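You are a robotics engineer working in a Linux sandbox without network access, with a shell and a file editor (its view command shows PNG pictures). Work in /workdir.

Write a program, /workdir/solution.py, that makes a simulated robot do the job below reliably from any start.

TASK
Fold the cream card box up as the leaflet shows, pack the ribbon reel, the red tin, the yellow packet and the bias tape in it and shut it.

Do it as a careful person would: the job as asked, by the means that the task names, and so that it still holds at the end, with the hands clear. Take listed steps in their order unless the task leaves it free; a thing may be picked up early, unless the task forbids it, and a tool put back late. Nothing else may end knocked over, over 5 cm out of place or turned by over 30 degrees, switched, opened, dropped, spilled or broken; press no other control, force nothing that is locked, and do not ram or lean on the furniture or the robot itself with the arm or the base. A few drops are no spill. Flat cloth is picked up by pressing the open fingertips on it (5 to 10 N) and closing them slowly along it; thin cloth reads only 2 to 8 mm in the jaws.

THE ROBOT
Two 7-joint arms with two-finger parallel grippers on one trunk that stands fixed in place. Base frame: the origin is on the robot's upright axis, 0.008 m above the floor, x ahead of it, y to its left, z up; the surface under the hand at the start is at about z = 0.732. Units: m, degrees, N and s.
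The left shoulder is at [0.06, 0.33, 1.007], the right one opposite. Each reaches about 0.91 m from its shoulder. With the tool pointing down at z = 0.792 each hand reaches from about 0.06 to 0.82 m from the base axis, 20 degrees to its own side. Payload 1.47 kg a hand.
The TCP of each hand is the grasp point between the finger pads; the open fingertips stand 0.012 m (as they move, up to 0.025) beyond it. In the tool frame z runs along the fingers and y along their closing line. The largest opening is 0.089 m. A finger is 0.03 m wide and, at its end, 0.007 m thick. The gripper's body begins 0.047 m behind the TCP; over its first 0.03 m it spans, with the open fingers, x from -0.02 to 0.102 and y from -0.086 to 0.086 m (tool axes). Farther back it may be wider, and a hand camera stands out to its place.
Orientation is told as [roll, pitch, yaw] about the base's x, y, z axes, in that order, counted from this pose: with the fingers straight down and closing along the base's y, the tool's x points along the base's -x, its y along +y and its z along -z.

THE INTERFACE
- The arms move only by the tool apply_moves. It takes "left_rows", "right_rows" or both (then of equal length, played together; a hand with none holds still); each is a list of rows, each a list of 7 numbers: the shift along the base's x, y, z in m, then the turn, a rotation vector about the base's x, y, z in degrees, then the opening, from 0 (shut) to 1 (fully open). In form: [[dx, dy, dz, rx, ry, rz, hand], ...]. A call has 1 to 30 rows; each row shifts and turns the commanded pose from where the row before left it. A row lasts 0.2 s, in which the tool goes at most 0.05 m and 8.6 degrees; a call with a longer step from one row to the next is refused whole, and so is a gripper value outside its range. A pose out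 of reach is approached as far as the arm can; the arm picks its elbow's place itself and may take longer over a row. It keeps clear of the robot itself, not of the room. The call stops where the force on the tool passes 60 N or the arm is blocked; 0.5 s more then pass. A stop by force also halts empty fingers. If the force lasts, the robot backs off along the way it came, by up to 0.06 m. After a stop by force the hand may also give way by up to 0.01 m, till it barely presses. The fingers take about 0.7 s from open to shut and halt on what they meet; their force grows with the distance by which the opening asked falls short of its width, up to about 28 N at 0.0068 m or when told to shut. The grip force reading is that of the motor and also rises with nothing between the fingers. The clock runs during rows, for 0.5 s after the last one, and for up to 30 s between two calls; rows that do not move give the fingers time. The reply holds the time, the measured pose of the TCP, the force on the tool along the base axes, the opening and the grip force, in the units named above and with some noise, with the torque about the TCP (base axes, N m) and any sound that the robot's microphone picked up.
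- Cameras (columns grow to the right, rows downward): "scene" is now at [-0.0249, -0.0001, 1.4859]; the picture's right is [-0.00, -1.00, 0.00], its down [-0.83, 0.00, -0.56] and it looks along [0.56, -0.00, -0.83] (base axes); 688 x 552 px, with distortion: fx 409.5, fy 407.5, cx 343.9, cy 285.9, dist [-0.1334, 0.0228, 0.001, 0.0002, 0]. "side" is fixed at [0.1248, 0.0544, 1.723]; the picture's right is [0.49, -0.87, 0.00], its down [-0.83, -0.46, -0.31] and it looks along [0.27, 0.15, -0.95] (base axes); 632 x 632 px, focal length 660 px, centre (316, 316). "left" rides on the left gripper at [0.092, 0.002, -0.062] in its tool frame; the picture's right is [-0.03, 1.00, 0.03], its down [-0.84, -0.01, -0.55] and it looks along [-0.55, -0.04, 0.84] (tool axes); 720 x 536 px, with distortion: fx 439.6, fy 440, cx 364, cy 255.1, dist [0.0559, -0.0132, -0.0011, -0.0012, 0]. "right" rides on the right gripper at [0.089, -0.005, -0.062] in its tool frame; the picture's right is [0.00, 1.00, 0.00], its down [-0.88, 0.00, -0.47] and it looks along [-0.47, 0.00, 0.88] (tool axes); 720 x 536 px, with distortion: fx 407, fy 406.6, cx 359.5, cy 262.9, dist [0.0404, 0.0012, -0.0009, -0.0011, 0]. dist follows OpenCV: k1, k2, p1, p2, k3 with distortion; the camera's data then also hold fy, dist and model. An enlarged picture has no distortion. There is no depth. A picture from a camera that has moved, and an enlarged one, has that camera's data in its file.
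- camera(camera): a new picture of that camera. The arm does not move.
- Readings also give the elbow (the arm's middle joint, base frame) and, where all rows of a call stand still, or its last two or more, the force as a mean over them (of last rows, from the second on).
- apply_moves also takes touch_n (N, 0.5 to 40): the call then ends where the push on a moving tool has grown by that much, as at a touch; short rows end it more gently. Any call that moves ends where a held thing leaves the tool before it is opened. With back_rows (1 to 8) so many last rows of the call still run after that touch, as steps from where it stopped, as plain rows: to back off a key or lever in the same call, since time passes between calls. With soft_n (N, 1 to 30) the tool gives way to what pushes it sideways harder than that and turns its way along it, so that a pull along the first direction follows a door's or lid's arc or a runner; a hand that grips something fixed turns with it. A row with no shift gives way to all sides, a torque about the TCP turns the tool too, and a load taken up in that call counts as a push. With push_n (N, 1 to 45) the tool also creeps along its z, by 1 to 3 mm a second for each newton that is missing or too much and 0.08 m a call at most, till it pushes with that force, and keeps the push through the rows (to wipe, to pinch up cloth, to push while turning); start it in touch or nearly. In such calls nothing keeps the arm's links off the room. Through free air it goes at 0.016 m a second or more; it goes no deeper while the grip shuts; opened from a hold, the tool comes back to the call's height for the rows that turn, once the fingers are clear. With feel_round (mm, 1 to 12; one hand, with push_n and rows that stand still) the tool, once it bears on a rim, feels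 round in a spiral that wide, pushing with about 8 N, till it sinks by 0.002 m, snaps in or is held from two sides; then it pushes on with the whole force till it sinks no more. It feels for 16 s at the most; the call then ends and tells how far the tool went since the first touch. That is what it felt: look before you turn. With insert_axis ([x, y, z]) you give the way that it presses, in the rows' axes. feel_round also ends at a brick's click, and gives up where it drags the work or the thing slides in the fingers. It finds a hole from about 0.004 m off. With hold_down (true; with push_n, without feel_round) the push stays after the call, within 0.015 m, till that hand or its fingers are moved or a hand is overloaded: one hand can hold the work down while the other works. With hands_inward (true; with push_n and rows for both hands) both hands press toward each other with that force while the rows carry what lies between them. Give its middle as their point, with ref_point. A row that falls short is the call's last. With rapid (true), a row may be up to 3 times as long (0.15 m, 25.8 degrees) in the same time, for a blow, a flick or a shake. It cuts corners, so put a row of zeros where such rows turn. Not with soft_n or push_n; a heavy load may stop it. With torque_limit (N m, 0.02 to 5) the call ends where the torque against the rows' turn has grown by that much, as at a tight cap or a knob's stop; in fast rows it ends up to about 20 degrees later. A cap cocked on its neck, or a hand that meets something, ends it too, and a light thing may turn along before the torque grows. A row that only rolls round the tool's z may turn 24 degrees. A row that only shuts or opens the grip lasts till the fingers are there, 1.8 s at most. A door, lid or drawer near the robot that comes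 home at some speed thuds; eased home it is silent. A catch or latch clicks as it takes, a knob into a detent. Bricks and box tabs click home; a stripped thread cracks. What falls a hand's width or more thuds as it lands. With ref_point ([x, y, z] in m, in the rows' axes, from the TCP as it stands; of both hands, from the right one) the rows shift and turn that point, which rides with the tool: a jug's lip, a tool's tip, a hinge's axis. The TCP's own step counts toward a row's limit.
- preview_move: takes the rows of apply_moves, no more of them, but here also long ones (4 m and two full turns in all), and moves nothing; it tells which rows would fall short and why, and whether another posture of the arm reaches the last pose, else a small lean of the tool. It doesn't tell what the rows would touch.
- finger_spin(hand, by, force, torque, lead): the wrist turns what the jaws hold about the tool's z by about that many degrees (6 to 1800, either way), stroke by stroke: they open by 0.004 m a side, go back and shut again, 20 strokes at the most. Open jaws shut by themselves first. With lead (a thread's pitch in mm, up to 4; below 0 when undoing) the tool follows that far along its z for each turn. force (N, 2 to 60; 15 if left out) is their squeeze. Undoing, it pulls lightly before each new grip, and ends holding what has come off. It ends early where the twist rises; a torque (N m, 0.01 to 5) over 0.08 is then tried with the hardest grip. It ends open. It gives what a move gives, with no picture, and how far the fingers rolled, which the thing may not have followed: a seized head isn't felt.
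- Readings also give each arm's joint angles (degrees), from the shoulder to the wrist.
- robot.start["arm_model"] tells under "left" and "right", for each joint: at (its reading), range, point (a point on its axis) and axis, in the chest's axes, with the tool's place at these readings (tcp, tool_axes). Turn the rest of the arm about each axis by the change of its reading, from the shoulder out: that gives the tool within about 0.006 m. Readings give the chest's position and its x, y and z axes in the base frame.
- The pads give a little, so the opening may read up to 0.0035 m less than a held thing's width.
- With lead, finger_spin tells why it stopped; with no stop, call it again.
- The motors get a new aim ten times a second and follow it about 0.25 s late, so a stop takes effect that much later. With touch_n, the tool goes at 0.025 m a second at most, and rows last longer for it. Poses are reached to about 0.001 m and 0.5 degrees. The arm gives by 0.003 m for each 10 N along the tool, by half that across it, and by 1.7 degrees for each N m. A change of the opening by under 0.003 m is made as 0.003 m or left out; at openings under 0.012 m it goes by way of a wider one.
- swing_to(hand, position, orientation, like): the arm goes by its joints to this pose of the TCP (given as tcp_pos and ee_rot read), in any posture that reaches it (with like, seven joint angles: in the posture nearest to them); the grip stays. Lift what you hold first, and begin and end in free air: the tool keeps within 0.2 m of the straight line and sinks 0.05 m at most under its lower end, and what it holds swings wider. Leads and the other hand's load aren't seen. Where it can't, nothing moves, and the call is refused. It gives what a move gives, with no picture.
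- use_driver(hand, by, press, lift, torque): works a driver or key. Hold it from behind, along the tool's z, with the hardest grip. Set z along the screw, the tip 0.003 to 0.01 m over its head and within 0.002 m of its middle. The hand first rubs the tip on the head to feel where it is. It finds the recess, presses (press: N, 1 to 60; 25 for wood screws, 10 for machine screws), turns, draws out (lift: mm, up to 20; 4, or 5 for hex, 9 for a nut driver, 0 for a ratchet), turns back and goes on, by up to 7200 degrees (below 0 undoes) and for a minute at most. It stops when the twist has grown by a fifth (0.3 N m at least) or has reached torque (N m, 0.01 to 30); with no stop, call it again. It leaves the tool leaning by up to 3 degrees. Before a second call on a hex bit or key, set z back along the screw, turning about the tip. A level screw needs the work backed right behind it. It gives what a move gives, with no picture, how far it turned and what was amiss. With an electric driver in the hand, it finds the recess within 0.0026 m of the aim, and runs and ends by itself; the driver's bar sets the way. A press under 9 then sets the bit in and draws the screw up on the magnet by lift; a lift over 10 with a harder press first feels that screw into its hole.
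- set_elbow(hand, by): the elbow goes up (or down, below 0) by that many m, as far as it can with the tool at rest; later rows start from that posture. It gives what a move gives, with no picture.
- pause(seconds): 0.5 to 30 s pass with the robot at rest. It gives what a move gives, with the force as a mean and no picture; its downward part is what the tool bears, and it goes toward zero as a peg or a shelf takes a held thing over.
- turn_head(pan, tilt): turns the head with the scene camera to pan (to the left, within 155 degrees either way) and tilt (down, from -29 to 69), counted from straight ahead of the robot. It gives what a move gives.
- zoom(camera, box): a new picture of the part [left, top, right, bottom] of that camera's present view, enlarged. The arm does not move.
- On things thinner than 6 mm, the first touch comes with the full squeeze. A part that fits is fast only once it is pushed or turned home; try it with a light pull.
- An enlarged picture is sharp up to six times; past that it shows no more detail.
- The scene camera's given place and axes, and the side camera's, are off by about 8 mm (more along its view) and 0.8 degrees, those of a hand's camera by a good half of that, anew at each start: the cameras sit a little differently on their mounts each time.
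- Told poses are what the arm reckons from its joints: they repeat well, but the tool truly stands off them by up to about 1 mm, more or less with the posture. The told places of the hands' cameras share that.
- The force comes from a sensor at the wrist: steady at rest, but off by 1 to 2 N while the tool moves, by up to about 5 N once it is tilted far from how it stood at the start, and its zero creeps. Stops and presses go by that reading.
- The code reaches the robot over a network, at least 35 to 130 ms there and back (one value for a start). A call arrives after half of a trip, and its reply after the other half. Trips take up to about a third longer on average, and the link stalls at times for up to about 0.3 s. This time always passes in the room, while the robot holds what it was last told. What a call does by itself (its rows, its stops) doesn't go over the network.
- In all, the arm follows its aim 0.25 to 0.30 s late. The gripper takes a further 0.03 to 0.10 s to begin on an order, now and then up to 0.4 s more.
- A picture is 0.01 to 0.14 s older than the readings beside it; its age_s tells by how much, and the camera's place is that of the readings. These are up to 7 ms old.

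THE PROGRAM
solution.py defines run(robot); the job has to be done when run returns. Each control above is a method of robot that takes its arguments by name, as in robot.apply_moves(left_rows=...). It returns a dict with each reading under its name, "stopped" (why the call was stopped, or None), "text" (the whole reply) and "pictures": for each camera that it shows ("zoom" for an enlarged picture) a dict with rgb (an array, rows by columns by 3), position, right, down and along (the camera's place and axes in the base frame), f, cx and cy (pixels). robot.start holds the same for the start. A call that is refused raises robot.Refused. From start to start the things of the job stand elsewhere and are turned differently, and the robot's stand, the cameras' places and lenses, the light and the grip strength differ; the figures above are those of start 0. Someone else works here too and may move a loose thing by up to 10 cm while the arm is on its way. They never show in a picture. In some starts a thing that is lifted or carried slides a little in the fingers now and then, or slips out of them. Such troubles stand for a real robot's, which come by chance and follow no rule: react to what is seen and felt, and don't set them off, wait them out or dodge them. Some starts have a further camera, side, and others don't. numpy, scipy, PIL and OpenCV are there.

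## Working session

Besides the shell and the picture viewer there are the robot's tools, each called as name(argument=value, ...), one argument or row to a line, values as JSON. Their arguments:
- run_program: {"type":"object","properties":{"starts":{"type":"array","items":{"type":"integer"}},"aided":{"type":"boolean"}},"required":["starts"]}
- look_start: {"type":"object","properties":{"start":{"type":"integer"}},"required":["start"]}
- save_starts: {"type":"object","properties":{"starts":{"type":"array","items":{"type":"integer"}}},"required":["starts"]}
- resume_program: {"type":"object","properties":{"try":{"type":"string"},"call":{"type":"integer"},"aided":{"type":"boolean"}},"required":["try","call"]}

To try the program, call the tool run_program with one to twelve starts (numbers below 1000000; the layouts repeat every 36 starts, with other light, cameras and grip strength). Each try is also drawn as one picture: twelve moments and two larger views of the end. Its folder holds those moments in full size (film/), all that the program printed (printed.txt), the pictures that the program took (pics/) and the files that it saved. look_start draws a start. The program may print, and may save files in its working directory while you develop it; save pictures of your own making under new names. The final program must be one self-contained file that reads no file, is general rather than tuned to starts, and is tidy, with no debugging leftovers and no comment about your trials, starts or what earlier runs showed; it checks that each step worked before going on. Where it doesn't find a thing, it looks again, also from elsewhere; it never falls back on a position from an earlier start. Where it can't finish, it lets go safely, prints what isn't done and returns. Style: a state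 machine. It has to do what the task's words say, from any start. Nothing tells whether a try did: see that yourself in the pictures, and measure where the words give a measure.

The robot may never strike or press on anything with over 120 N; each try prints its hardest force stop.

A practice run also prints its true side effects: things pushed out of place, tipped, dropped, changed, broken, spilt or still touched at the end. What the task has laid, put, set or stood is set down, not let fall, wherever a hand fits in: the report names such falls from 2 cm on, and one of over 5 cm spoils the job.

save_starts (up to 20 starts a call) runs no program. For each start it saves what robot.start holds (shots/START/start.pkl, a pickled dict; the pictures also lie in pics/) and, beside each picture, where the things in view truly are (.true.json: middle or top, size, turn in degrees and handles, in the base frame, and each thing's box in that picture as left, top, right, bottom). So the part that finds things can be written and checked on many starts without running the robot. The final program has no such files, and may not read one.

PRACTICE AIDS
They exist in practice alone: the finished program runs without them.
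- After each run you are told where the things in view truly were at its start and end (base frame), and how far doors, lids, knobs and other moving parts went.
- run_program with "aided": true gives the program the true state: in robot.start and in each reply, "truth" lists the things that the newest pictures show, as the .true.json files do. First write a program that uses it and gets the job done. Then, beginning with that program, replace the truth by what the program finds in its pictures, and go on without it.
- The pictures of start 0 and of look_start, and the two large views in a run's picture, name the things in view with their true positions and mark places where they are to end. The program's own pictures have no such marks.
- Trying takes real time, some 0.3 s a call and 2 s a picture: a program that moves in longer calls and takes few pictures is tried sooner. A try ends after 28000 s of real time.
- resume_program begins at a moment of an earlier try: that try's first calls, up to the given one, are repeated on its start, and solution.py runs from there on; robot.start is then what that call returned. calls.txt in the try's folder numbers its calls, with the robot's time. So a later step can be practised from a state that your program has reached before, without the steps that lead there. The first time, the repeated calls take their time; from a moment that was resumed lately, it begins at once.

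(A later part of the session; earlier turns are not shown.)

run_program(
  starts=[1180,1181,1182,1183,1184,1185,1186,1187,1188,1189,1190,1191],
)

```text
start 1180: the program ran to its end; ended at 777 s after 367 calls; force stops 0; side effects: none; picture: runs/190_start1180/film.png
truly, at the start (base frame, m): cream card box middle [0.602, 0.214, 0.739], turned -11.0 degrees; ribbon reel middle [0.366, -0.017, 0.748], turned -81.0 degrees; cream card box inside top [0.602, 0.216, 0.74], turned -11.0 degrees; red tin middle [0.468, -0.032, 0.746], turned -63.0 degrees; yellow packet middle [0.649, -0.203, 0.746], turned -12.0 degrees; bias tape middle [0.519, -0.153, 0.747], turned -174.0 degrees; cream card box left side middle [0.491, 0.236, 0.739], turned to -0.0 degrees (shut 90.0, open 0.0); cream card box left back ear middle [0.511, 0.341, 0.739], turned to 0.0 degrees (shut 90.0, open 0.0); cream card box left front ear middle [0.47, 0.13, 0.739], turned to -0.0 degrees (shut 90.0, open 0.0); cream card box back wall middle [0.622, 0.321, 0.739], turned to -0.0 degrees (shut 90.0, open 0.0); cream card box front wall middle [0.581, 0.108, 0.739], turned to -0.0 degrees (shut 90.0, open 0.0); cream card box left lid wing middle [0.542, 0.445, 0.739], turned to 0.0 degrees (shut 90.0, open 0.0); cream card box inner wall middle [0.57, 0.05, 0.739], turned to -0.0 degrees (shut 90.0, open 0.0); cream card box wall top middle [0.576, 0.079, 0.739], turned to -0.0 degrees (shut 90.0, open 0.0); cream card box lid middle [0.642, 0.422, 0.739], turned to 0.0 degrees (shut 90.0, open 0.0); cream card box right side middle [0.713, 0.193, 0.739], turned to -0.0 degrees (shut 90.0, open 0.0)
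truly, at the end (base frame, m): cream card box middle [0.482, 0.028, 0.739], turned 10.0 degrees; ribbon reel middle [0.507, 0.063, 0.751], turned -161.0 degrees; cream card box inside top [0.482, 0.03, 0.74], turned 10.0 degrees; red tin middle [0.442, 0.06, 0.749], turned -82.0 degrees; yellow packet middle [0.524, 0.003, 0.749], turned -80.0 degrees; bias tape middle [0.449, -0.006, 0.75], turned 100.0 degrees
truly, parts that move: cream card box left side turns from 90 (shut) to 0 (open) degrees: -0 at the start, -0 to 149.8 on the way, 90.6 at the end; cream card box left back ear turns from 90 (shut) to 0 (open) degrees: 0 at the start, -40.6 to 172 on the way, 89.5 at the end; cream card box left front ear turns from 90 (shut) to 0 (open) degrees: -0 at the start, -40.7 to 172 on the way, 89.6 at the end; cream card box back wall turns from 90 (shut) to 0 (open) degrees: -0 at the start, -0.1 to 90.5 on the way, 87.1 at the end; cream card box front wall turns from 90 (shut) to 0 (open) degrees: -0 at the start, -0 to 90.7 on the way, 89.5 at the end; cream card box left lid wing turns from 90 (shut) to 0 (open) degrees: 0 at the start, 0 to 154.2 on the way, 91 at the end; cream card box inner wall turns from 90 (shut) to 0 (open) degrees: -0 at the start, -0 to 135.4 on the way, 97.7 at the end; cream card box wall top turns from 90 (shut) to 0 (open) degrees: -0 at the start, -0 to 84 on the way, 81.4 at the end
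The box is folded, packed and shut.

start 1181: the program ran to its end; ended at 723 s after 351 calls; force stops 0; side effects: none; picture: runs/190_start1181/film.png
truly, at the start (base frame, m): cream card box middle [0.409, 0.264, 0.746], turned -11.0 degrees; ribbon reel middle [0.372, -0.101, 0.754], turned -133.0 degrees; cream card box inside top [0.409, 0.266, 0.748], turned -11.0 degrees; red tin middle [0.337, 0.011, 0.753], turned -45.0 degrees; yellow packet middle [0.539, -0.013, 0.753], turned 15.0 degrees; bias tape middle [0.529, -0.127, 0.754], turned -68.0 degrees; cream card box right side middle [0.52, 0.243, 0.746], turned to -0.0 degrees (shut 90.0, open 0.0); cream card box front wall middle [0.389, 0.157, 0.746], turned to -0.0 degrees (shut 90.0, open 0.0); cream card box right front ear middle [0.5, 0.137, 0.746], turned to -0.0 degrees (shut 90.0, open 0.0); cream card box wall top middle [0.383, 0.128, 0.746], turned to -0.0 degrees (shut 90.0, open 0.0); cream card box back wall middle [0.429, 0.37, 0.746], turned to -0.0 degrees (shut 90.0, open 0.0); cream card box inner wall middle [0.378, 0.099, 0.746], turned to -0.0 degrees (shut 90.0, open 0.0); cream card box left side middle [0.298, 0.285, 0.746], turned to -0.0 degrees (shut 90.0, open 0.0); cream card box right back ear middle [0.54, 0.349, 0.746], turned to 0.0 degrees (shut 90.0, open 0.0); cream card box left front ear middle [0.278, 0.179, 0.746], turned to -0.0 degrees (shut 90.0, open 0.0); cream card box left back ear middle [0.318, 0.39, 0.746], turned to 0.0 degrees (shut 90.0, open 0.0)
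truly, at the end (base frame, m): cream card box middle [0.416, 0.04, 0.746], turned -5.0 degrees; ribbon reel middle [0.45, 0.071, 0.757], turned -167.0 degrees; cream card box inside top [0.417, 0.041, 0.748], turned -5.0 degrees; red tin middle [0.384, 0.083, 0.756], turned -110.0 degrees; yellow packet middle [0.45, 0.007, 0.756], turned -95.0 degrees; bias tape middle [0.373, 0.018, 0.757], turned -95.0 degrees; cream card box left back ear middle [0.366, 0.123, 0.773], turned to 89.6 degrees (shut 90.0, open 0.0)
truly, parts that move: cream card box right side turns from 90 (shut) to 0 (open) degrees: -0 at the start, -0 to 148.8 on the way, 89.1 at the end; cream card box front wall turns from 90 (shut) to 0 (open) degrees: -0 at the start, -0 to 90.6 on the way, 89.5 at the end; cream card box right front ear turns from 90 (shut) to 0 (open) degrees: -0 at the start, -36 to 172 on the way, 89.6 at the end; cream card box wall top turns from 90 (shut) to 0 (open) degrees: -0 at the start, -0 to 88.1 on the way, 86 at the end; cream card box back wall turns from 90 (shut) to 0 (open) degrees: -0 at the start, -0.1 to 90.5 on the way, 87.2 at the end; cream card box inner wall turns from 90 (shut) to 0 (open) degrees: -0 at the start, -0 to 109.9 on the way, 93.2 at the end; cream card box left side turns from 90 (shut) to 0 (open) degrees: -0 at the start, -0 to 146.7 on the way, 89.4 at the end; cream card box right back ear turns from 90 (shut) to 0 (open) degrees: 0 at the start, -35.9 to 172 on the way, 89.4 at the end
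The box is folded, packed and shut.

start 1182: the program ran to its end; ended at 852 s after 405 calls; force stops 0; side effects: none; picture: runs/190_start1182/film.png
truly, at the start (base frame, m): cream card box middle [0.515, 0.163, 0.738], turned 31.0 degrees; ribbon reel middle [0.65, -0.173, 0.746], turned 179.0 degrees; cream card box inside top [0.514, 0.164, 0.739], turned 31.0 degrees; red tin middle [0.511, -0.152, 0.745], turned 54.0 degrees; yellow packet middle [0.583, -0.066, 0.745], turned -35.0 degrees; bias tape middle [0.725, -0.116, 0.745], turned -21.0 degrees; cream card box left back ear middle [0.363, 0.195, 0.738], turned to 0.0 degrees (shut 90.0, open 0.0); cream card box back wall middle [0.459, 0.255, 0.738], turned to -0.0 degrees (shut 90.0, open 0.0); cream card box left side middle [0.419, 0.103, 0.738], turned to -0.0 degrees (shut 90.0, open 0.0); cream card box left lid wing middle [0.316, 0.292, 0.738], turned to 0.0 degrees (shut 90.0, open 0.0); cream card box lid middle [0.405, 0.343, 0.738], turned to 0.0 degrees (shut 90.0, open 0.0); cream card box right back ear middle [0.555, 0.313, 0.738], turned to 0.0 degrees (shut 90.0, open 0.0); cream card box left front ear middle [0.475, 0.012, 0.738], turned to -0.0 degrees (shut 90.0, open 0.0); cream card box front wall middle [0.572, 0.07, 0.738], turned to -0.0 degrees (shut 90.0, open 0.0); cream card box right side middle [0.612, 0.222, 0.738], turned to -0.0 degrees (shut 90.0, open 0.0); cream card box right lid wing middle [0.49, 0.399, 0.738], turned to 0.0 degrees (shut 90.0, open 0.0)
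truly, at the end (base frame, m): cream card box middle [0.451, 0.046, 0.738], turned 10.0 degrees; ribbon reel middle [0.478, 0.081, 0.749], turned 174.0 degrees; cream card box inside top [0.451, 0.047, 0.739], turned 10.0 degrees; red tin middle [0.411, 0.076, 0.748], turned 50.0 degrees; yellow packet middle [0.495, 0.021, 0.748], turned -79.0 degrees; bias tape middle [0.419, 0.011, 0.748], turned -80.0 degrees
truly, parts that move: cream card box left back ear turns from 90 (shut) to 0 (open) degrees: 0 at the start, -52.9 to 172 on the way, 90.7 at the end; cream card box back wall turns from 90 (shut) to 0 (open) degrees: -0 at the start, -0.1 to 90.6 on the way, 87.1 at the end; cream card box left side turns from 90 (shut) to 0 (open) degrees: -0 at the start, -0 to 153.1 on the way, 91.2 at the end; cream card box left lid wing turns from 90 (shut) to 0 (open) degrees: 0 at the start, 0 to 155.1 on the way, 91.7 at the end; cream card box lid turns from 90 (shut) to 0 (open) degrees: 0 at the start, -0.1 to 93 on the way, 93 at the end; cream card box right back ear turns from 90 (shut) to 0 (open) degrees: 0 at the start, -31.9 to 171.8 on the way, 90.3 at the end; cream card box left front ear turns from 90 (shut) to 0 (open) degrees: -0 at the start, -52.9 to 172 on the way, 89.6 at the end; cream card box front wall turns from 90 (shut) to 0 (open) degrees: -0 at the start, -0 to 90.6 on the way, 89.5 at the end
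Setback in laying the blank within reach: the yellow packet is not in the fingers.
The box is folded, packed and shut.

start 1183: the program ran to its end; ended at 720 s after 335 calls; force stops 0; side effects: none; picture: runs/190_start1183/film.png
truly, at the start (base frame, m): cream card box middle [0.474, 0.109, 0.739], turned 11.0 degrees; ribbon reel middle [0.457, -0.121, 0.748], turned 83.0 degrees; cream card box inside top [0.474, 0.111, 0.741], turned 11.0 degrees; red tin middle [0.577, -0.229, 0.747], turned -110.0 degrees; yellow packet middle [0.48, -0.236, 0.747], turned -163.0 degrees; bias tape middle [0.345, -0.244, 0.747], turned -7.0 degrees; cream card box back wall middle [0.453, 0.215, 0.739], turned to -0.0 degrees (shut 90.0, open 0.0); cream card box left side middle [0.363, 0.087, 0.739], turned to -0.0 degrees (shut 90.0, open 0.0); cream card box left back ear middle [0.342, 0.192, 0.739], turned to 0.0 degrees (shut 90.0, open 0.0); cream card box front wall middle [0.496, 0.003, 0.739], turned to -0.0 degrees (shut 90.0, open 0.0); cream card box right side middle [0.585, 0.132, 0.739], turned to -0.0 degrees (shut 90.0, open 0.0); cream card box left front ear middle [0.385, -0.018, 0.739], turned to -0.0 degrees (shut 90.0, open 0.0); cream card box right back ear middle [0.564, 0.237, 0.739], turned to 0.0 degrees (shut 90.0, open 0.0); cream card box wall top middle [0.501, -0.026, 0.739], turned to -0.0 degrees (shut 90.0, open 0.0); cream card box right front ear middle [0.606, 0.026, 0.739], turned to -0.0 degrees (shut 90.0, open 0.0); cream card box lid middle [0.432, 0.316, 0.739], turned to -0.0 degrees (shut 90.0, open 0.0)
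truly, at the end (base frame, m): cream card box middle [0.442, 0.043, 0.739], turned 5.0 degrees; ribbon reel middle [0.471, 0.078, 0.751], turned 58.0 degrees; cream card box inside top [0.442, 0.045, 0.741], turned 5.0 degrees; red tin middle [0.404, 0.079, 0.75], turned -119.0 degrees; yellow packet middle [0.482, 0.014, 0.75], turned 96.0 degrees; bias tape middle [0.404, 0.015, 0.75], turned -85.0 degrees; cream card box left back ear middle [0.377, 0.116, 0.766], turned to 89.5 degrees (shut 90.0, open 0.0)
truly, parts that move: cream card box back wall turns from 90 (shut) to 0 (open) degrees: -0 at the start, -0.1 to 90.5 on the way, 87.4 at the end; cream card box left side turns from 90 (shut) to 0 (open) degrees: -0 at the start, -0 to 152.3 on the way, 89.5 at the end; cream card box left back ear turns from 90 (shut) to 0 (open) degrees: 0 at the start, -50.9 to 172 on the way, 89.5 at the end; cream card box front wall turns from 90 (shut) to 0 (open) degrees: -0 at the start, -0 to 90.7 on the way, 89.5 at the end; cream card box right side turns from 90 (shut) to 0 (open) degrees: -0 at the start, -0 to 152 on the way, 90.9 at the end; cream card box left front ear turns from 90 (shut) to 0 (open) degrees: -0 at the start, -51 to 172 on the way, 89.6 at the end; cream card box right back ear turns from 90 (shut) to 0 (open) degrees: 0 at the start, -48.4 to 172 on the way, 89.5 at the end; cream card box wall top turns from 90 (shut) to 0 (open) degrees: -0 at the start, -0.2 to 86.7 on the way, 83.2 at the end
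The box is folded, packed and shut.

start 1184: the program ran to its end; ended at 789 s after 379 calls; force stops 0; side effects: none; picture: runs/190_start1184/film.png
truly, at the start (base frame, m): cream card box middle [0.481, 0.097, 0.741], turned 9.0 degrees; ribbon reel middle [0.625, -0.047, 0.749], turned -126.0 degrees; cream card box inside top [0.48, 0.099, 0.742], turned 9.0 degrees; red tin middle [0.541, -0.151, 0.748], turned 27.0 degrees; yellow packet middle [0.776, -0.068, 0.748], turned 22.0 degrees; bias tape middle [0.633, -0.142, 0.749], turned -101.0 degrees; cream card box back wall middle [0.464, 0.204, 0.741], turned to -0.0 degrees (shut 90.0, open 0.0); cream card box left back ear middle [0.353, 0.187, 0.741], turned to 0.0 degrees (shut 90.0, open 0.0); cream card box left side middle [0.369, 0.08, 0.741], turned to -0.0 degrees (shut 90.0, open 0.0); cream card box inner wall middle [0.506, -0.068, 0.741], turned to -0.0 degrees (shut 90.0, open 0.0); cream card box wall top middle [0.502, -0.039, 0.741], turned to -0.0 degrees (shut 90.0, open 0.0); cream card box right back ear middle [0.576, 0.221, 0.741], turned to 0.0 degrees (shut 90.0, open 0.0); cream card box lid middle [0.449, 0.306, 0.741], turned to 0.0 degrees (shut 90.0, open 0.0); cream card box right side middle [0.593, 0.114, 0.741], turned to -0.0 degrees (shut 90.0, open 0.0); cream card box front wall middle [0.497, -0.01, 0.741], turned to -0.0 degrees (shut 90.0, open 0.0); cream card box left lid wing middle [0.347, 0.294, 0.741], turned to 0.0 degrees (shut 90.0, open 0.0)
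truly, at the end (base frame, m): cream card box middle [0.475, 0.035, 0.741], turned 10.0 degrees; ribbon reel middle [0.501, 0.072, 0.752], turned -129.0 degrees; cream card box inside top [0.475, 0.036, 0.742], turned 10.0 degrees; red tin middle [0.434, 0.068, 0.751], turned 21.0 degrees; yellow packet middle [0.516, 0.008, 0.751], turned -80.0 degrees; bias tape middle [0.44, 0.002, 0.752], turned -80.0 degrees
truly, parts that move: cream card box back wall turns from 90 (shut) to 0 (open) degrees: -0 at the start, -0.1 to 90.5 on the way, 87.1 at the end; cream card box left back ear turns from 90 (shut) to 0 (open) degrees: 0 at the start, -36.3 to 171.5 on the way, 89.4 at the end; cream card box left side turns from 90 (shut) to 0 (open) degrees: -0 at the start, -0 to 148.8 on the way, 89.4 at the end; cream card box inner wall turns from 90 (shut) to 0 (open) degrees: -0 at the start, -0 to 131.6 on the way, 92.8 at the end; cream card box wall top turns from 90 (shut) to 0 (open) degrees: -0 at the start, -0 to 88.9 on the way, 86.4 at the end; cream card box right back ear turns from 90 (shut) to 0 (open) degrees: 0 at the start, -41.1 to 171.5 on the way, 89.5 at the end; cream card box lid turns from 90 (shut) to 0 (open) degrees: 0 at the start, 0 to 93.2 on the way, 93.2 at the end; cream card box right side turns from 90 (shut) to 0 (open) degrees: -0 at the start, -0 to 150.1 on the way, 90 at the end
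The box is folded, packed and shut.

start 1185: the program ran to its end; ended at 800 s after 397 calls; force stops 0; side effects: none; picture: runs/190_start1185/film.png
truly, at the start (base frame, m): cream card box middle [0.653, 0.178, 0.734], turned -24.0 degrees; ribbon reel middle [0.5, 0.004, 0.742], turned 54.0 degrees; cream card box inside top [0.654, 0.18, 0.735], turned -24.0 degrees; red tin middle [0.431, 0.065, 0.741], turned 66.0 degrees; yellow packet middle [0.413, -0.068, 0.74], turned -68.0 degrees; bias tape middle [0.624, -0.162, 0.741], turned 37.0 degrees; cream card box left front ear middle [0.506, 0.125, 0.734], turned to -0.0 degrees (shut 90.0, open 0.0); cream card box left side middle [0.55, 0.224, 0.734], turned to -0.0 degrees (shut 90.0, open 0.0); cream card box left back ear middle [0.593, 0.322, 0.734], turned to 0.0 degrees (shut 90.0, open 0.0); cream card box front wall middle [0.61, 0.079, 0.734], turned to -0.0 degrees (shut 90.0, open 0.0); cream card box wall top middle [0.598, 0.052, 0.734], turned to -0.0 degrees (shut 90.0, open 0.0); cream card box inner wall middle [0.586, 0.025, 0.734], turned to -0.0 degrees (shut 90.0, open 0.0); cream card box back wall middle [0.697, 0.277, 0.734], turned to -0.0 degrees (shut 90.0, open 0.0); cream card box left lid wing middle [0.646, 0.416, 0.734], turned to 0.0 degrees (shut 90.0, open 0.0); cream card box right front ear middle [0.713, 0.034, 0.734], turned to -0.0 degrees (shut 90.0, open 0.0); cream card box right side middle [0.757, 0.133, 0.734], turned to -0.0 degrees (shut 90.0, open 0.0)
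truly, at the end (base frame, m): cream card box middle [0.494, -0.042, 0.734], turned -6.0 degrees; ribbon reel middle [0.529, -0.012, 0.745], turned 33.0 degrees; cream card box inside top [0.494, -0.04, 0.735], turned -6.0 degrees; red tin middle [0.463, 0.001, 0.744], turned 1.0 degrees; yellow packet middle [0.526, -0.077, 0.743], turned -96.0 degrees; bias tape middle [0.452, -0.064, 0.744], turned -96.0 degrees
truly, parts that move: cream card box left front ear turns from 90 (shut) to 0 (open) degrees: -0 at the start, -28.5 to 172 on the way, 89.6 at the end; cream card box left side turns from 90 (shut) to 0 (open) degrees: -0 at the start, -0.1 to 147 on the way, 89.9 at the end; cream card box left back ear turns from 90 (shut) to 0 (open) degrees: 0 at the start, -28.4 to 172 on the way, 89.4 at the end; cream card box front wall turns from 90 (shut) to 0 (open) degrees: -0 at the start, -0 to 90.6 on the way, 89.5 at the end; cream card box wall top turns from 90 (shut) to 0 (open) degrees: -0 at the start, -0 to 87.4 on the way, 84.1 at the end; cream card box inner wall turns from 90 (shut) to 0 (open) degrees: -0 at the start, -0 to 133.5 on the way, 95.1 at the end; cream card box back wall turns from 90 (shut) to 0 (open) degrees: -0 at the start, -0.1 to 90.5 on the way, 87.1 at the end; cream card box left lid wing turns from 90 (shut) to 0 (open) degrees: 0 at the start, 0 to 155 on the way, 91.6 at the end
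Setback in laying the blank within reach: the red tin is not in the fingers.
The box is folded, packed and shut.

start 1186: the program ran to its end; ended at 667 s after 318 calls; force stops 0; side effects: none; picture: runs/190_start1186/film.png
truly, at the start (base frame, m): cream card box middle [0.413, 0.151, 0.733], turned 13.0 degrees; ribbon reel middle [0.53, -0.082, 0.742], turned -133.0 degrees; cream card box inside top [0.413, 0.153, 0.734], turned 13.0 degrees; red tin middle [0.357, -0.206, 0.74], turned -50.0 degrees; yellow packet middle [0.478, -0.18, 0.74], turned -26.0 degrees; bias tape middle [0.282, -0.149, 0.741], turned 116.0 degrees; cream card box front wall middle [0.437, 0.046, 0.733], turned to -0.0 degrees (shut 90.0, open 0.0); cream card box right side middle [0.523, 0.176, 0.733], turned to -0.0 degrees (shut 90.0, open 0.0); cream card box wall top middle [0.443, 0.016, 0.733], turned to -0.0 degrees (shut 90.0, open 0.0); cream card box right front ear middle [0.547, 0.071, 0.733], turned to -0.0 degrees (shut 90.0, open 0.0); cream card box inner wall middle [0.45, -0.012, 0.733], turned to -0.0 degrees (shut 90.0, open 0.0); cream card box left side middle [0.303, 0.126, 0.733], turned to -0.0 degrees (shut 90.0, open 0.0); cream card box back wall middle [0.389, 0.257, 0.733], turned to -0.0 degrees (shut 90.0, open 0.0); cream card box left front ear middle [0.326, 0.021, 0.733], turned to -0.0 degrees (shut 90.0, open 0.0); cream card box right back ear middle [0.5, 0.281, 0.733], turned to 0.0 degrees (shut 90.0, open 0.0); cream card box left back ear middle [0.279, 0.231, 0.733], turned to 0.0 degrees (shut 90.0, open 0.0)
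truly, at the end (base frame, m): cream card box middle [0.461, 0.055, 0.733], turned 15.0 degrees; ribbon reel middle [0.482, 0.093, 0.745], turned -148.0 degrees; cream card box inside top [0.46, 0.057, 0.734], turned 15.0 degrees; red tin middle [0.417, 0.084, 0.743], turned -65.0 degrees; yellow packet middle [0.504, 0.033, 0.743], turned -75.0 degrees; bias tape middle [0.431, 0.019, 0.744], turned 105.0 degrees
truly, parts that move: cream card box front wall turns from 90 (shut) to 0 (open) degrees: -0 at the start, -0 to 90.6 on the way, 89.5 at the end; cream card box right side turns from 90 (shut) to 0 (open) degrees: -0 at the start, -0 to 151.2 on the way, 90.1 at the end; cream card box wall top turns from 90 (shut) to 0 (open) degrees: -0 at the start, -0 to 87.1 on the way, 82.8 at the end; cream card box right front ear turns from 90 (shut) to 0 (open) degrees: -0 at the start, -45.6 to 172 on the way, 89.6 at the end; cream card box inner wall turns from 90 (shut) to 0 (open) degrees: -0 at the start, -0 to 130 on the way, 96.4 at the end; cream card box left side turns from 90 (shut) to 0 (open) degrees: -0 at the start, -0 to 148.5 on the way, 89.5 at the end; cream card box back wall turns from 90 (shut) to 0 (open) degrees: -0 at the start, -0.1 to 90.5 on the way, 87 at the end; cream card box left front ear turns from 90 (shut) to 0 (open) degrees: -0 at the start, -35.1 to 172 on the way, 89.6 at the end
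The box is folded, packed and shut.

start 1187: the program ran to its end; ended at 1477 s after 820 calls; force stops 0; side effects: none; picture: runs/190_start1187/film.png
truly, at the start (base frame, m): cream card box middle [0.605, 0.188, 0.75], turned -12.0 degrees; ribbon reel middle [0.367, -0.092, 0.758], turned -85.0 degrees; cream card box inside top [0.605, 0.19, 0.751], turned -12.0 degrees; red tin middle [0.554, -0.087, 0.757], turned 169.0 degrees; yellow packet middle [0.549, -0.228, 0.757], turned 15.0 degrees; bias tape middle [0.388, 0.013, 0.757], turned -119.0 degrees; cream card box left side middle [0.494, 0.211, 0.75], turned to -0.0 degrees (shut 90.0, open 0.0); cream card box left front ear middle [0.473, 0.106, 0.75], turned to -0.0 degrees (shut 90.0, open 0.0); cream card box left back ear middle [0.515, 0.316, 0.75], turned to 0.0 degrees (shut 90.0, open 0.0); cream card box front wall middle [0.583, 0.082, 0.75], turned to -0.0 degrees (shut 90.0, open 0.0); cream card box wall top middle [0.577, 0.053, 0.75], turned to -0.0 degrees (shut 90.0, open 0.0); cream card box inner wall middle [0.571, 0.024, 0.75], turned to -0.0 degrees (shut 90.0, open 0.0); cream card box back wall middle [0.626, 0.294, 0.75], turned to -0.0 degrees (shut 90.0, open 0.0); cream card box left lid wing middle [0.547, 0.419, 0.75], turned to 0.0 degrees (shut 90.0, open 0.0); cream card box right front ear middle [0.694, 0.06, 0.75], turned to -0.0 degrees (shut 90.0, open 0.0); cream card box right side middle [0.716, 0.166, 0.75], turned to -0.0 degrees (shut 90.0, open 0.0)
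truly, at the end (base frame, m): cream card box middle [0.498, -0.013, 0.75], turned 3.0 degrees; ribbon reel middle [0.525, 0.022, 0.761], turned -156.0 degrees; cream card box inside top [0.498, -0.011, 0.751], turned 3.0 degrees; red tin middle [0.454, -0.051, 0.76], turned -155.0 degrees; yellow packet middle [0.533, -0.044, 0.76], turned -86.0 degrees; bias tape middle [0.459, -0.039, 0.777], turned -87.0 degrees; cream card box wall top middle [0.502, -0.091, 0.803], turned to 85.3 degrees (shut 90.0, open 0.0); cream card box left front ear middle [0.444, -0.094, 0.777], turned to 89.6 degrees (shut 90.0, open 0.0); cream card box left side middle [0.411, -0.017, 0.777], turned to 89.0 degrees (shut 90.0, open 0.0); cream card box left lid wing middle [0.408, 0.136, 0.861], turned to 91.6 degrees (shut 90.0, open 0.0); cream card box inner wall middle [0.502, -0.087, 0.777], turned to 93.9 degrees (shut 90.0, open 0.0); cream card box front wall middle [0.502, -0.094, 0.777], turned to 89.5 degrees (shut 90.0, open 0.0); cream card box left back ear middle [0.436, 0.062, 0.777], turned to 91.2 degrees (shut 90.0, open 0.0); cream card box right front ear middle [0.559, -0.088, 0.777], turned to 89.6 degrees (shut 90.0, open 0.0); cream card box lid flap middle [0.487, 0.194, 0.929], turned to 48.1 degrees (shut 90.0, open 0.0); cream card box lid middle [0.489, 0.154, 0.846], turned to 14.4 degrees (shut 90.0, open 0.0)
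truly, parts that move: cream card box left side turns from 90 (shut) to 0 (open) degrees: -0 at the start, -0 to 146.7 on the way, 89 at the end; cream card box left front ear turns from 90 (shut) to 0 (open) degrees: -0 at the start, -27.9 to 172 on the way, 89.6 at the end; cream card box left back ear turns from 90 (shut) to 0 (open) degrees: 0 at the start, -27.9 to 172 on the way, 91.2 at the end; cream card box front wall turns from 90 (shut) to 0 (open) degrees: -0 at the start, -0 to 90.8 on the way, 89.5 at the end; cream card box wall top turns from 90 (shut) to 0 (open) degrees: -0 at the start, -0 to 87.9 on the way, 85.3 at the end; cream card box inner wall turns from 90 (shut) to 0 (open) degrees: -0 at the start, -0 to 130.9 on the way, 93.9 at the end; cream card box back wall turns from 90 (shut) to 0 (open) degrees: -0 at the start, -0.1 to 41.6 on the way, 39.7 at the end; cream card box left lid wing turns from 90 (shut) to 0 (open) degrees: 0 at the start, 0 to 154.2 on the way, 91.6 at the end
Setback in packing the items: the move was stopped: stopped in row 14 (right hand): the held thing left the tool; the commanded pose is now the measured one.
Setback in packing the items: the fingers met something beside the red tin.
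Setback in packing the items: the fingers met something beside the red tin.
Setback in packing the items: the fingers met something beside the red tin.
Setback in packing the items: the fingers met something beside the red tin.
Setback in packing the items: the red tin cannot be seen from close by.
Setback in packing the items: the red tin cannot be seen from close by.
Setback in packing the items: the red tin cannot be seen from close by.
Setback in packing the items: the red tin cannot be seen from close by.
Setback in packing the items: the red tin cannot be seen from close by.
Setback in packing the items: the red tin cannot be seen from close by.
Not done: packing the items; shutting the lid.

start 1188: the program ran to its end; ended at 728 s after 348 calls; force stops 0; side effects: none; picture: runs/190_start1188/film.png
truly, at the start (base frame, m): cream card box middle [0.425, 0.212, 0.734], turned 13.0 degrees; ribbon reel middle [0.315, 0.028, 0.741], turned 18.0 degrees; cream card box inside top [0.425, 0.214, 0.735], turned 13.0 degrees; red tin middle [0.535, -0.102, 0.741], turned 76.0 degrees; yellow packet middle [0.322, -0.1, 0.741], turned 95.0 degrees; bias tape middle [0.414, -0.05, 0.741], turned 48.0 degrees; cream card box right side middle [0.536, 0.237, 0.734], turned to -0.0 degrees (shut 90.0, open 0.0); cream card box back wall middle [0.401, 0.318, 0.734], turned to -0.0 degrees (shut 90.0, open 0.0); cream card box right back ear middle [0.512, 0.342, 0.734], turned to 0.0 degrees (shut 90.0, open 0.0); cream card box front wall middle [0.449, 0.107, 0.734], turned to -0.0 degrees (shut 90.0, open 0.0); cream card box right front ear middle [0.559, 0.132, 0.734], turned to -0.0 degrees (shut 90.0, open 0.0); cream card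 box left side middle [0.315, 0.187, 0.734], turned to -0.0 degrees (shut 90.0, open 0.0); cream card box wall top middle [0.456, 0.077, 0.734], turned to -0.0 degrees (shut 90.0, open 0.0); cream card box left back ear middle [0.291, 0.292, 0.734], turned to 0.0 degrees (shut 90.0, open 0.0); cream card box lid middle [0.378, 0.418, 0.734], turned to 0.0 degrees (shut 90.0, open 0.0); leaflet middle [0.743, 0.195, 0.865], turned -99.0 degrees
truly, at the end (base frame, m): cream card box middle [0.441, 0.044, 0.734], turned 6.0 degrees; ribbon reel middle [0.469, 0.08, 0.744], turned -6.0 degrees; cream card box inside top [0.441, 0.045, 0.735], turned 6.0 degrees; red tin middle [0.403, 0.08, 0.744], turned 52.0 degrees; yellow packet middle [0.482, 0.017, 0.744], turned 96.0 degrees; bias tape middle [0.406, 0.016, 0.744], turned 96.0 degrees; cream card box left back ear middle [0.376, 0.116, 0.76], turned to 89.5 degrees (shut 90.0, open 0.0)
truly, parts that move: cream card box right side turns from 90 (shut) to 0 (open) degrees: -0 at the start, -0 to 151.7 on the way, 90.4 at the end; cream card box back wall turns from 90 (shut) to 0 (open) degrees: -0 at the start, -0.1 to 90.5 on the way, 87.1 at the end; cream card box right back ear turns from 90 (shut) to 0 (open) degrees: 0 at the start, -47.5 to 172 on the way, 89.5 at the end; cream card box front wall turns from 90 (shut) to 0 (open) degrees: -0 at the start, -0 to 90.6 on the way, 89.5 at the end; cream card box right front ear turns from 90 (shut) to 0 (open) degrees: -0 at the start, -47.5 to 172 on the way, 89.6 at the end; cream card box left side turns from 90 (shut) to 0 (open) degrees: -0 at the start, -0 to 148.9 on the way, 89.8 at the end; cream card box wall top turns from 90 (shut) to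 0 (open) degrees: -0 at the start, -0 to 86.8 on the way, 83.1 at the end; cream card box left back ear turns from 90 (shut) to 0 (open) degrees: 0 at the start, -36.7 to 172 on the way, 89.5 at the end
The box is folded, packed and shut.

start 1189: the program ran to its end; ended at 772 s after 365 calls; force stops 0; side effects: none; picture: runs/190_start1189/film.png
truly, at the start (base frame, m): cream card box middle [0.367, 0.105, 0.736], turned -10.0 degrees; ribbon reel middle [0.571, 0.061, 0.744], turned 15.0 degrees; cream card box inside top [0.367, 0.107, 0.737], turned -10.0 degrees; red tin middle [0.493, -0.163, 0.743], turned 102.0 degrees; yellow packet middle [0.285, -0.112, 0.742], turned -165.0 degrees; bias tape middle [0.363, -0.152, 0.743], turned -47.0 degrees; cream card box right back ear middle [0.497, 0.192, 0.736], turned to 0.0 degrees (shut 90.0, open 0.0); cream card box right lid wing middle [0.504, 0.299, 0.736], turned to 0.0 degrees (shut 90.0, open 0.0); cream card box right front ear middle [0.46, -0.02, 0.736], turned to -0.0 degrees (shut 90.0, open 0.0); cream card box inner wall middle [0.339, -0.06, 0.736], turned to -0.0 degrees (shut 90.0, open 0.0); cream card box back wall middle [0.385, 0.212, 0.736], turned to -0.0 degrees (shut 90.0, open 0.0); cream card box lid middle [0.403, 0.313, 0.736], turned to 0.0 degrees (shut 90.0, open 0.0); cream card box wall top middle [0.344, -0.031, 0.736], turned to -0.0 degrees (shut 90.0, open 0.0); cream card box right side middle [0.479, 0.086, 0.736], turned to -0.0 degrees (shut 90.0, open 0.0); cream card box front wall middle [0.349, -0.002, 0.736], turned to -0.0 degrees (shut 90.0, open 0.0); cream card box lid flap middle [0.419, 0.41, 0.736], turned to 0.0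 degrees (shut 90.0, open 0.0)
truly, at the end (base frame, m): cream card box middle [0.442, 0.044, 0.736], turned 5.0 degrees; ribbon reel middle [0.471, 0.077, 0.747], turned -71.0 degrees; cream card box inside top [0.441, 0.045, 0.737], turned 5.0 degrees; red tin middle [0.403, 0.08, 0.746], turned 92.0 degrees; yellow packet middle [0.48, 0.015, 0.745], turned 95.0 degrees; bias tape middle [0.403, 0.013, 0.746], turned -85.0 degrees; cream card box left back ear middle [0.378, 0.117, 0.762], turned to 89.5 degrees (shut 90.0, open 0.0)
truly, parts that move: cream card box right back ear turns from 90 (shut) to 0 (open) degrees: 0 at the start, -53.5 to 172 on the way, 89.5 at the end; cream card box right lid wing turns from 90 (shut) to 0 (open) degrees: 0 at the start, 0 to 153.4 on the way, 90.6 at the end; cream card box right front ear turns from 90 (shut) to 0 (open) degrees: -0 at the start, -53.6 to 172 on the way, 89.6 at the end; cream card box inner wall turns from 90 (shut) to 0 (open) degrees: -0 at the start, -0 to 126.8 on the way, 99.2 at the end; cream card box back wall turns from 90 (shut) to 0 (open) degrees: -0 at the start, -0.1 to 90.6 on the way, 87.1 at the end; cream card box lid turns from 90 (shut) to 0 (open) degrees: 0 at the start, 0 to 93.3 on the way, 93.3 at the end; cream card box wall top turns from 90 (shut) to 0 (open) degrees: -0 at the start, -0 to 83.5 on the way, 79.9 at the end; cream card box right side turns from 90 (shut) to 0 (open) degrees: -0 at the start, -0 to 153.4 on the way, 91.3 at the end
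The box is folded, packed and shut.

start 1190: the program ran to its end; ended at 723 s after 338 calls; force stops 0; side effects: none; picture: runs/190_start1190/film.png
truly, at the start (base frame, m): cream card box middle [0.477, 0.15, 0.741], turned -21.0 degrees; ribbon reel middle [0.411, -0.101, 0.75], turned -56.0 degrees; cream card box inside top [0.478, 0.152, 0.743], turned -21.0 degrees; red tin middle [0.637, -0.136, 0.749], turned -115.0 degrees; yellow packet middle [0.664, -0.063, 0.748], turned -173.0 degrees; bias tape middle [0.553, -0.077, 0.749], turned -84.0 degrees; cream card box left side middle [0.371, 0.19, 0.741], turned to -0.0 degrees (shut 90.0, open 0.0); cream card box front wall middle [0.439, 0.049, 0.741], turned to -0.0 degrees (shut 90.0, open 0.0); cream card box left front ear middle [0.333, 0.09, 0.741], turned to -0.0 degrees (shut 90.0, open 0.0); cream card box back wall middle [0.515, 0.251, 0.741], turned to -0.0 degrees (shut 90.0, open 0.0); cream card box wall top middle [0.428, 0.021, 0.741], turned to -0.0 degrees (shut 90.0, open 0.0); cream card box left back ear middle [0.409, 0.291, 0.741], turned to 0.0 degrees (shut 90.0, open 0.0); cream card box right side middle [0.583, 0.11, 0.741], turned to -0.0 degrees (shut 90.0, open 0.0); cream card box inner wall middle [0.418, -0.007, 0.741], turned to -0.0 degrees (shut 90.0, open 0.0); cream card box right front ear middle [0.545, 0.009, 0.741], turned to -0.0 degrees (shut 90.0, open 0.0); cream card box right back ear middle [0.621, 0.211, 0.741], turned to 0.0 degrees (shut 90.0, open 0.0)
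truly, at the end (base frame, m): cream card box middle [0.414, 0.053, 0.741], turned 0.0 degrees; ribbon reel middle [0.446, 0.084, 0.753], turned -86.0 degrees; cream card box inside top [0.414, 0.055, 0.743], turned 0.0 degrees; red tin middle [0.38, 0.09, 0.752], turned -130.0 degrees; yellow packet middle [0.451, 0.019, 0.751], turned 90.0 degrees; bias tape middle [0.375, 0.026, 0.752], turned -90.0 degrees; cream card box left back ear middle [0.357, 0.132, 0.768], turned to 89.6 degrees (shut 90.0, open 0.0); cream card box back wall middle [0.414, 0.136, 0.768], turned to 87.7 degrees (shut 90.0, open 0.0)
truly, parts that move: cream card box left side turns from 90 (shut) to 0 (open) degrees: -0 at the start, -0 to 147.4 on the way, 89.4 at the end; cream card box front wall turns from 90 (shut) to 0 (open) degrees: -0 at the start, -0 to 90.6 on the way, 89.5 at the end; cream card box left front ear turns from 90 (shut) to 0 (open) degrees: -0 at the start, -30 to 170.9 on the way, 89.6 at the end; cream card box back wall turns from 90 (shut) to 0 (open) degrees: -0 at the start, -0.1 to 90.5 on the way, 87.7 at the end; cream card box wall top turns from 90 (shut) to 0 (open) degrees: -0 at the start, -0 to 85.8 on the way, 82.4 at the end; cream card box left back ear turns from 90 (shut) to 0 (open) degrees: 0 at the start, -30 to 172 on the way, 89.6 at the end; cream card box right side turns from 90 (shut) to 0 (open) degrees: -0 at the start, -0 to 148.3 on the way, 88.9 at the end; cream card box inner wall turns from 90 (shut) to 0 (open) degrees: -0 at the start, -0 to 121.7 on the way, 96.7 at the end
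The box is folded, packed and shut.

start 1191: the program ran to its end; ended at 732 s after 350 calls; force stops 0; side effects: none; picture: runs/190_start1191/film.png
truly, at the start (base frame, m): cream card box middle [0.369, 0.229, 0.733], turned -16.0 degrees; ribbon reel middle [0.29, -0.122, 0.741], turned 103.0 degrees; cream card box inside top [0.37, 0.23, 0.734], turned -16.0 degrees; red tin middle [0.473, -0.182, 0.74], turned -79.0 degrees; yellow packet middle [0.356, -0.061, 0.74], turned 173.0 degrees; bias tape middle [0.263, -0.006, 0.74], turned 80.0 degrees; cream card box right back ear middle [0.508, 0.3, 0.733], turned to 0.0 degrees (shut 90.0, open 0.0); cream card box back wall middle [0.4, 0.332, 0.733], turned to -0.0 degrees (shut 90.0, open 0.0); cream card box right lid wing middle [0.528, 0.405, 0.733], turned to 0.0 degrees (shut 90.0, open 0.0); cream card box right side middle [0.478, 0.196, 0.733], turned to -0.0 degrees (shut 90.0, open 0.0); cream card box lid middle [0.429, 0.431, 0.733], turned to 0.0 degrees (shut 90.0, open 0.0); cream card box right front ear middle [0.447, 0.093, 0.733], turned to -0.0 degrees (shut 90.0, open 0.0); leaflet middle [0.724, 0.185, 0.864], turned -89.0 degrees; cream card box left back ear middle [0.291, 0.364, 0.733], turned to 0.0 degrees (shut 90.0, open 0.0); cream card box left lid wing middle [0.332, 0.463, 0.733], turned to 0.0 degrees (shut 90.0, open 0.0); cream card box lid flap middle [0.457, 0.526, 0.733], turned to 0.0 degrees (shut 90.0, open 0.0)
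truly, at the end (base frame, m): cream card box middle [0.478, 0.034, 0.733], turned 15.0 degrees; ribbon reel middle [0.5, 0.074, 0.744], turned 73.0 degrees; cream card box inside top [0.478, 0.036, 0.734], turned 15.0 degrees; red tin middle [0.434, 0.063, 0.743], turned -79.0 degrees; yellow packet middle [0.521, 0.013, 0.743], turned 105.0 degrees; bias tape middle [0.447, -0.001, 0.743], turned 105.0 degrees
truly, parts that move: cream card box right back ear turns from 90 (shut) to 0 (open) degrees: 0 at the start, -50.1 to 172 on the way, 89.5 at the end; cream card box back wall turns from 90 (shut) to 0 (open) degrees: -0 at the start, -0.1 to 90.5 on the way, 87 at the end; cream card box right lid wing turns from 90 (shut) to 0 (open) degrees: 0 at the start, 0 to 157.6 on the way, 92.5 at the end; cream card box right side turns from 90 (shut) to 0 (open) degrees: -0 at the start, -0 to 152.4 on the way, 91.1 at the end; cream card box lid turns from 90 (shut) to 0 (open) degrees: 0 at the start, 0 to 93 on the way, 93 at the end; cream card box right front ear turns from 90 (shut) to 0 (open) degrees: -0 at the start, -50.1 to 171.7 on the way, 89.6 at the end; cream card box left back ear turns from 90 (shut) to 0 (open) degrees: 0 at the start, -33.9 to 172 on the way, 89.4 at the end; cream card box left lid wing turns from 90 (shut) to 0 (open) degrees: 0 at the start, 0 to 157.5 on the way, 92.3 at the end
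The box is folded, packed and shut.
```

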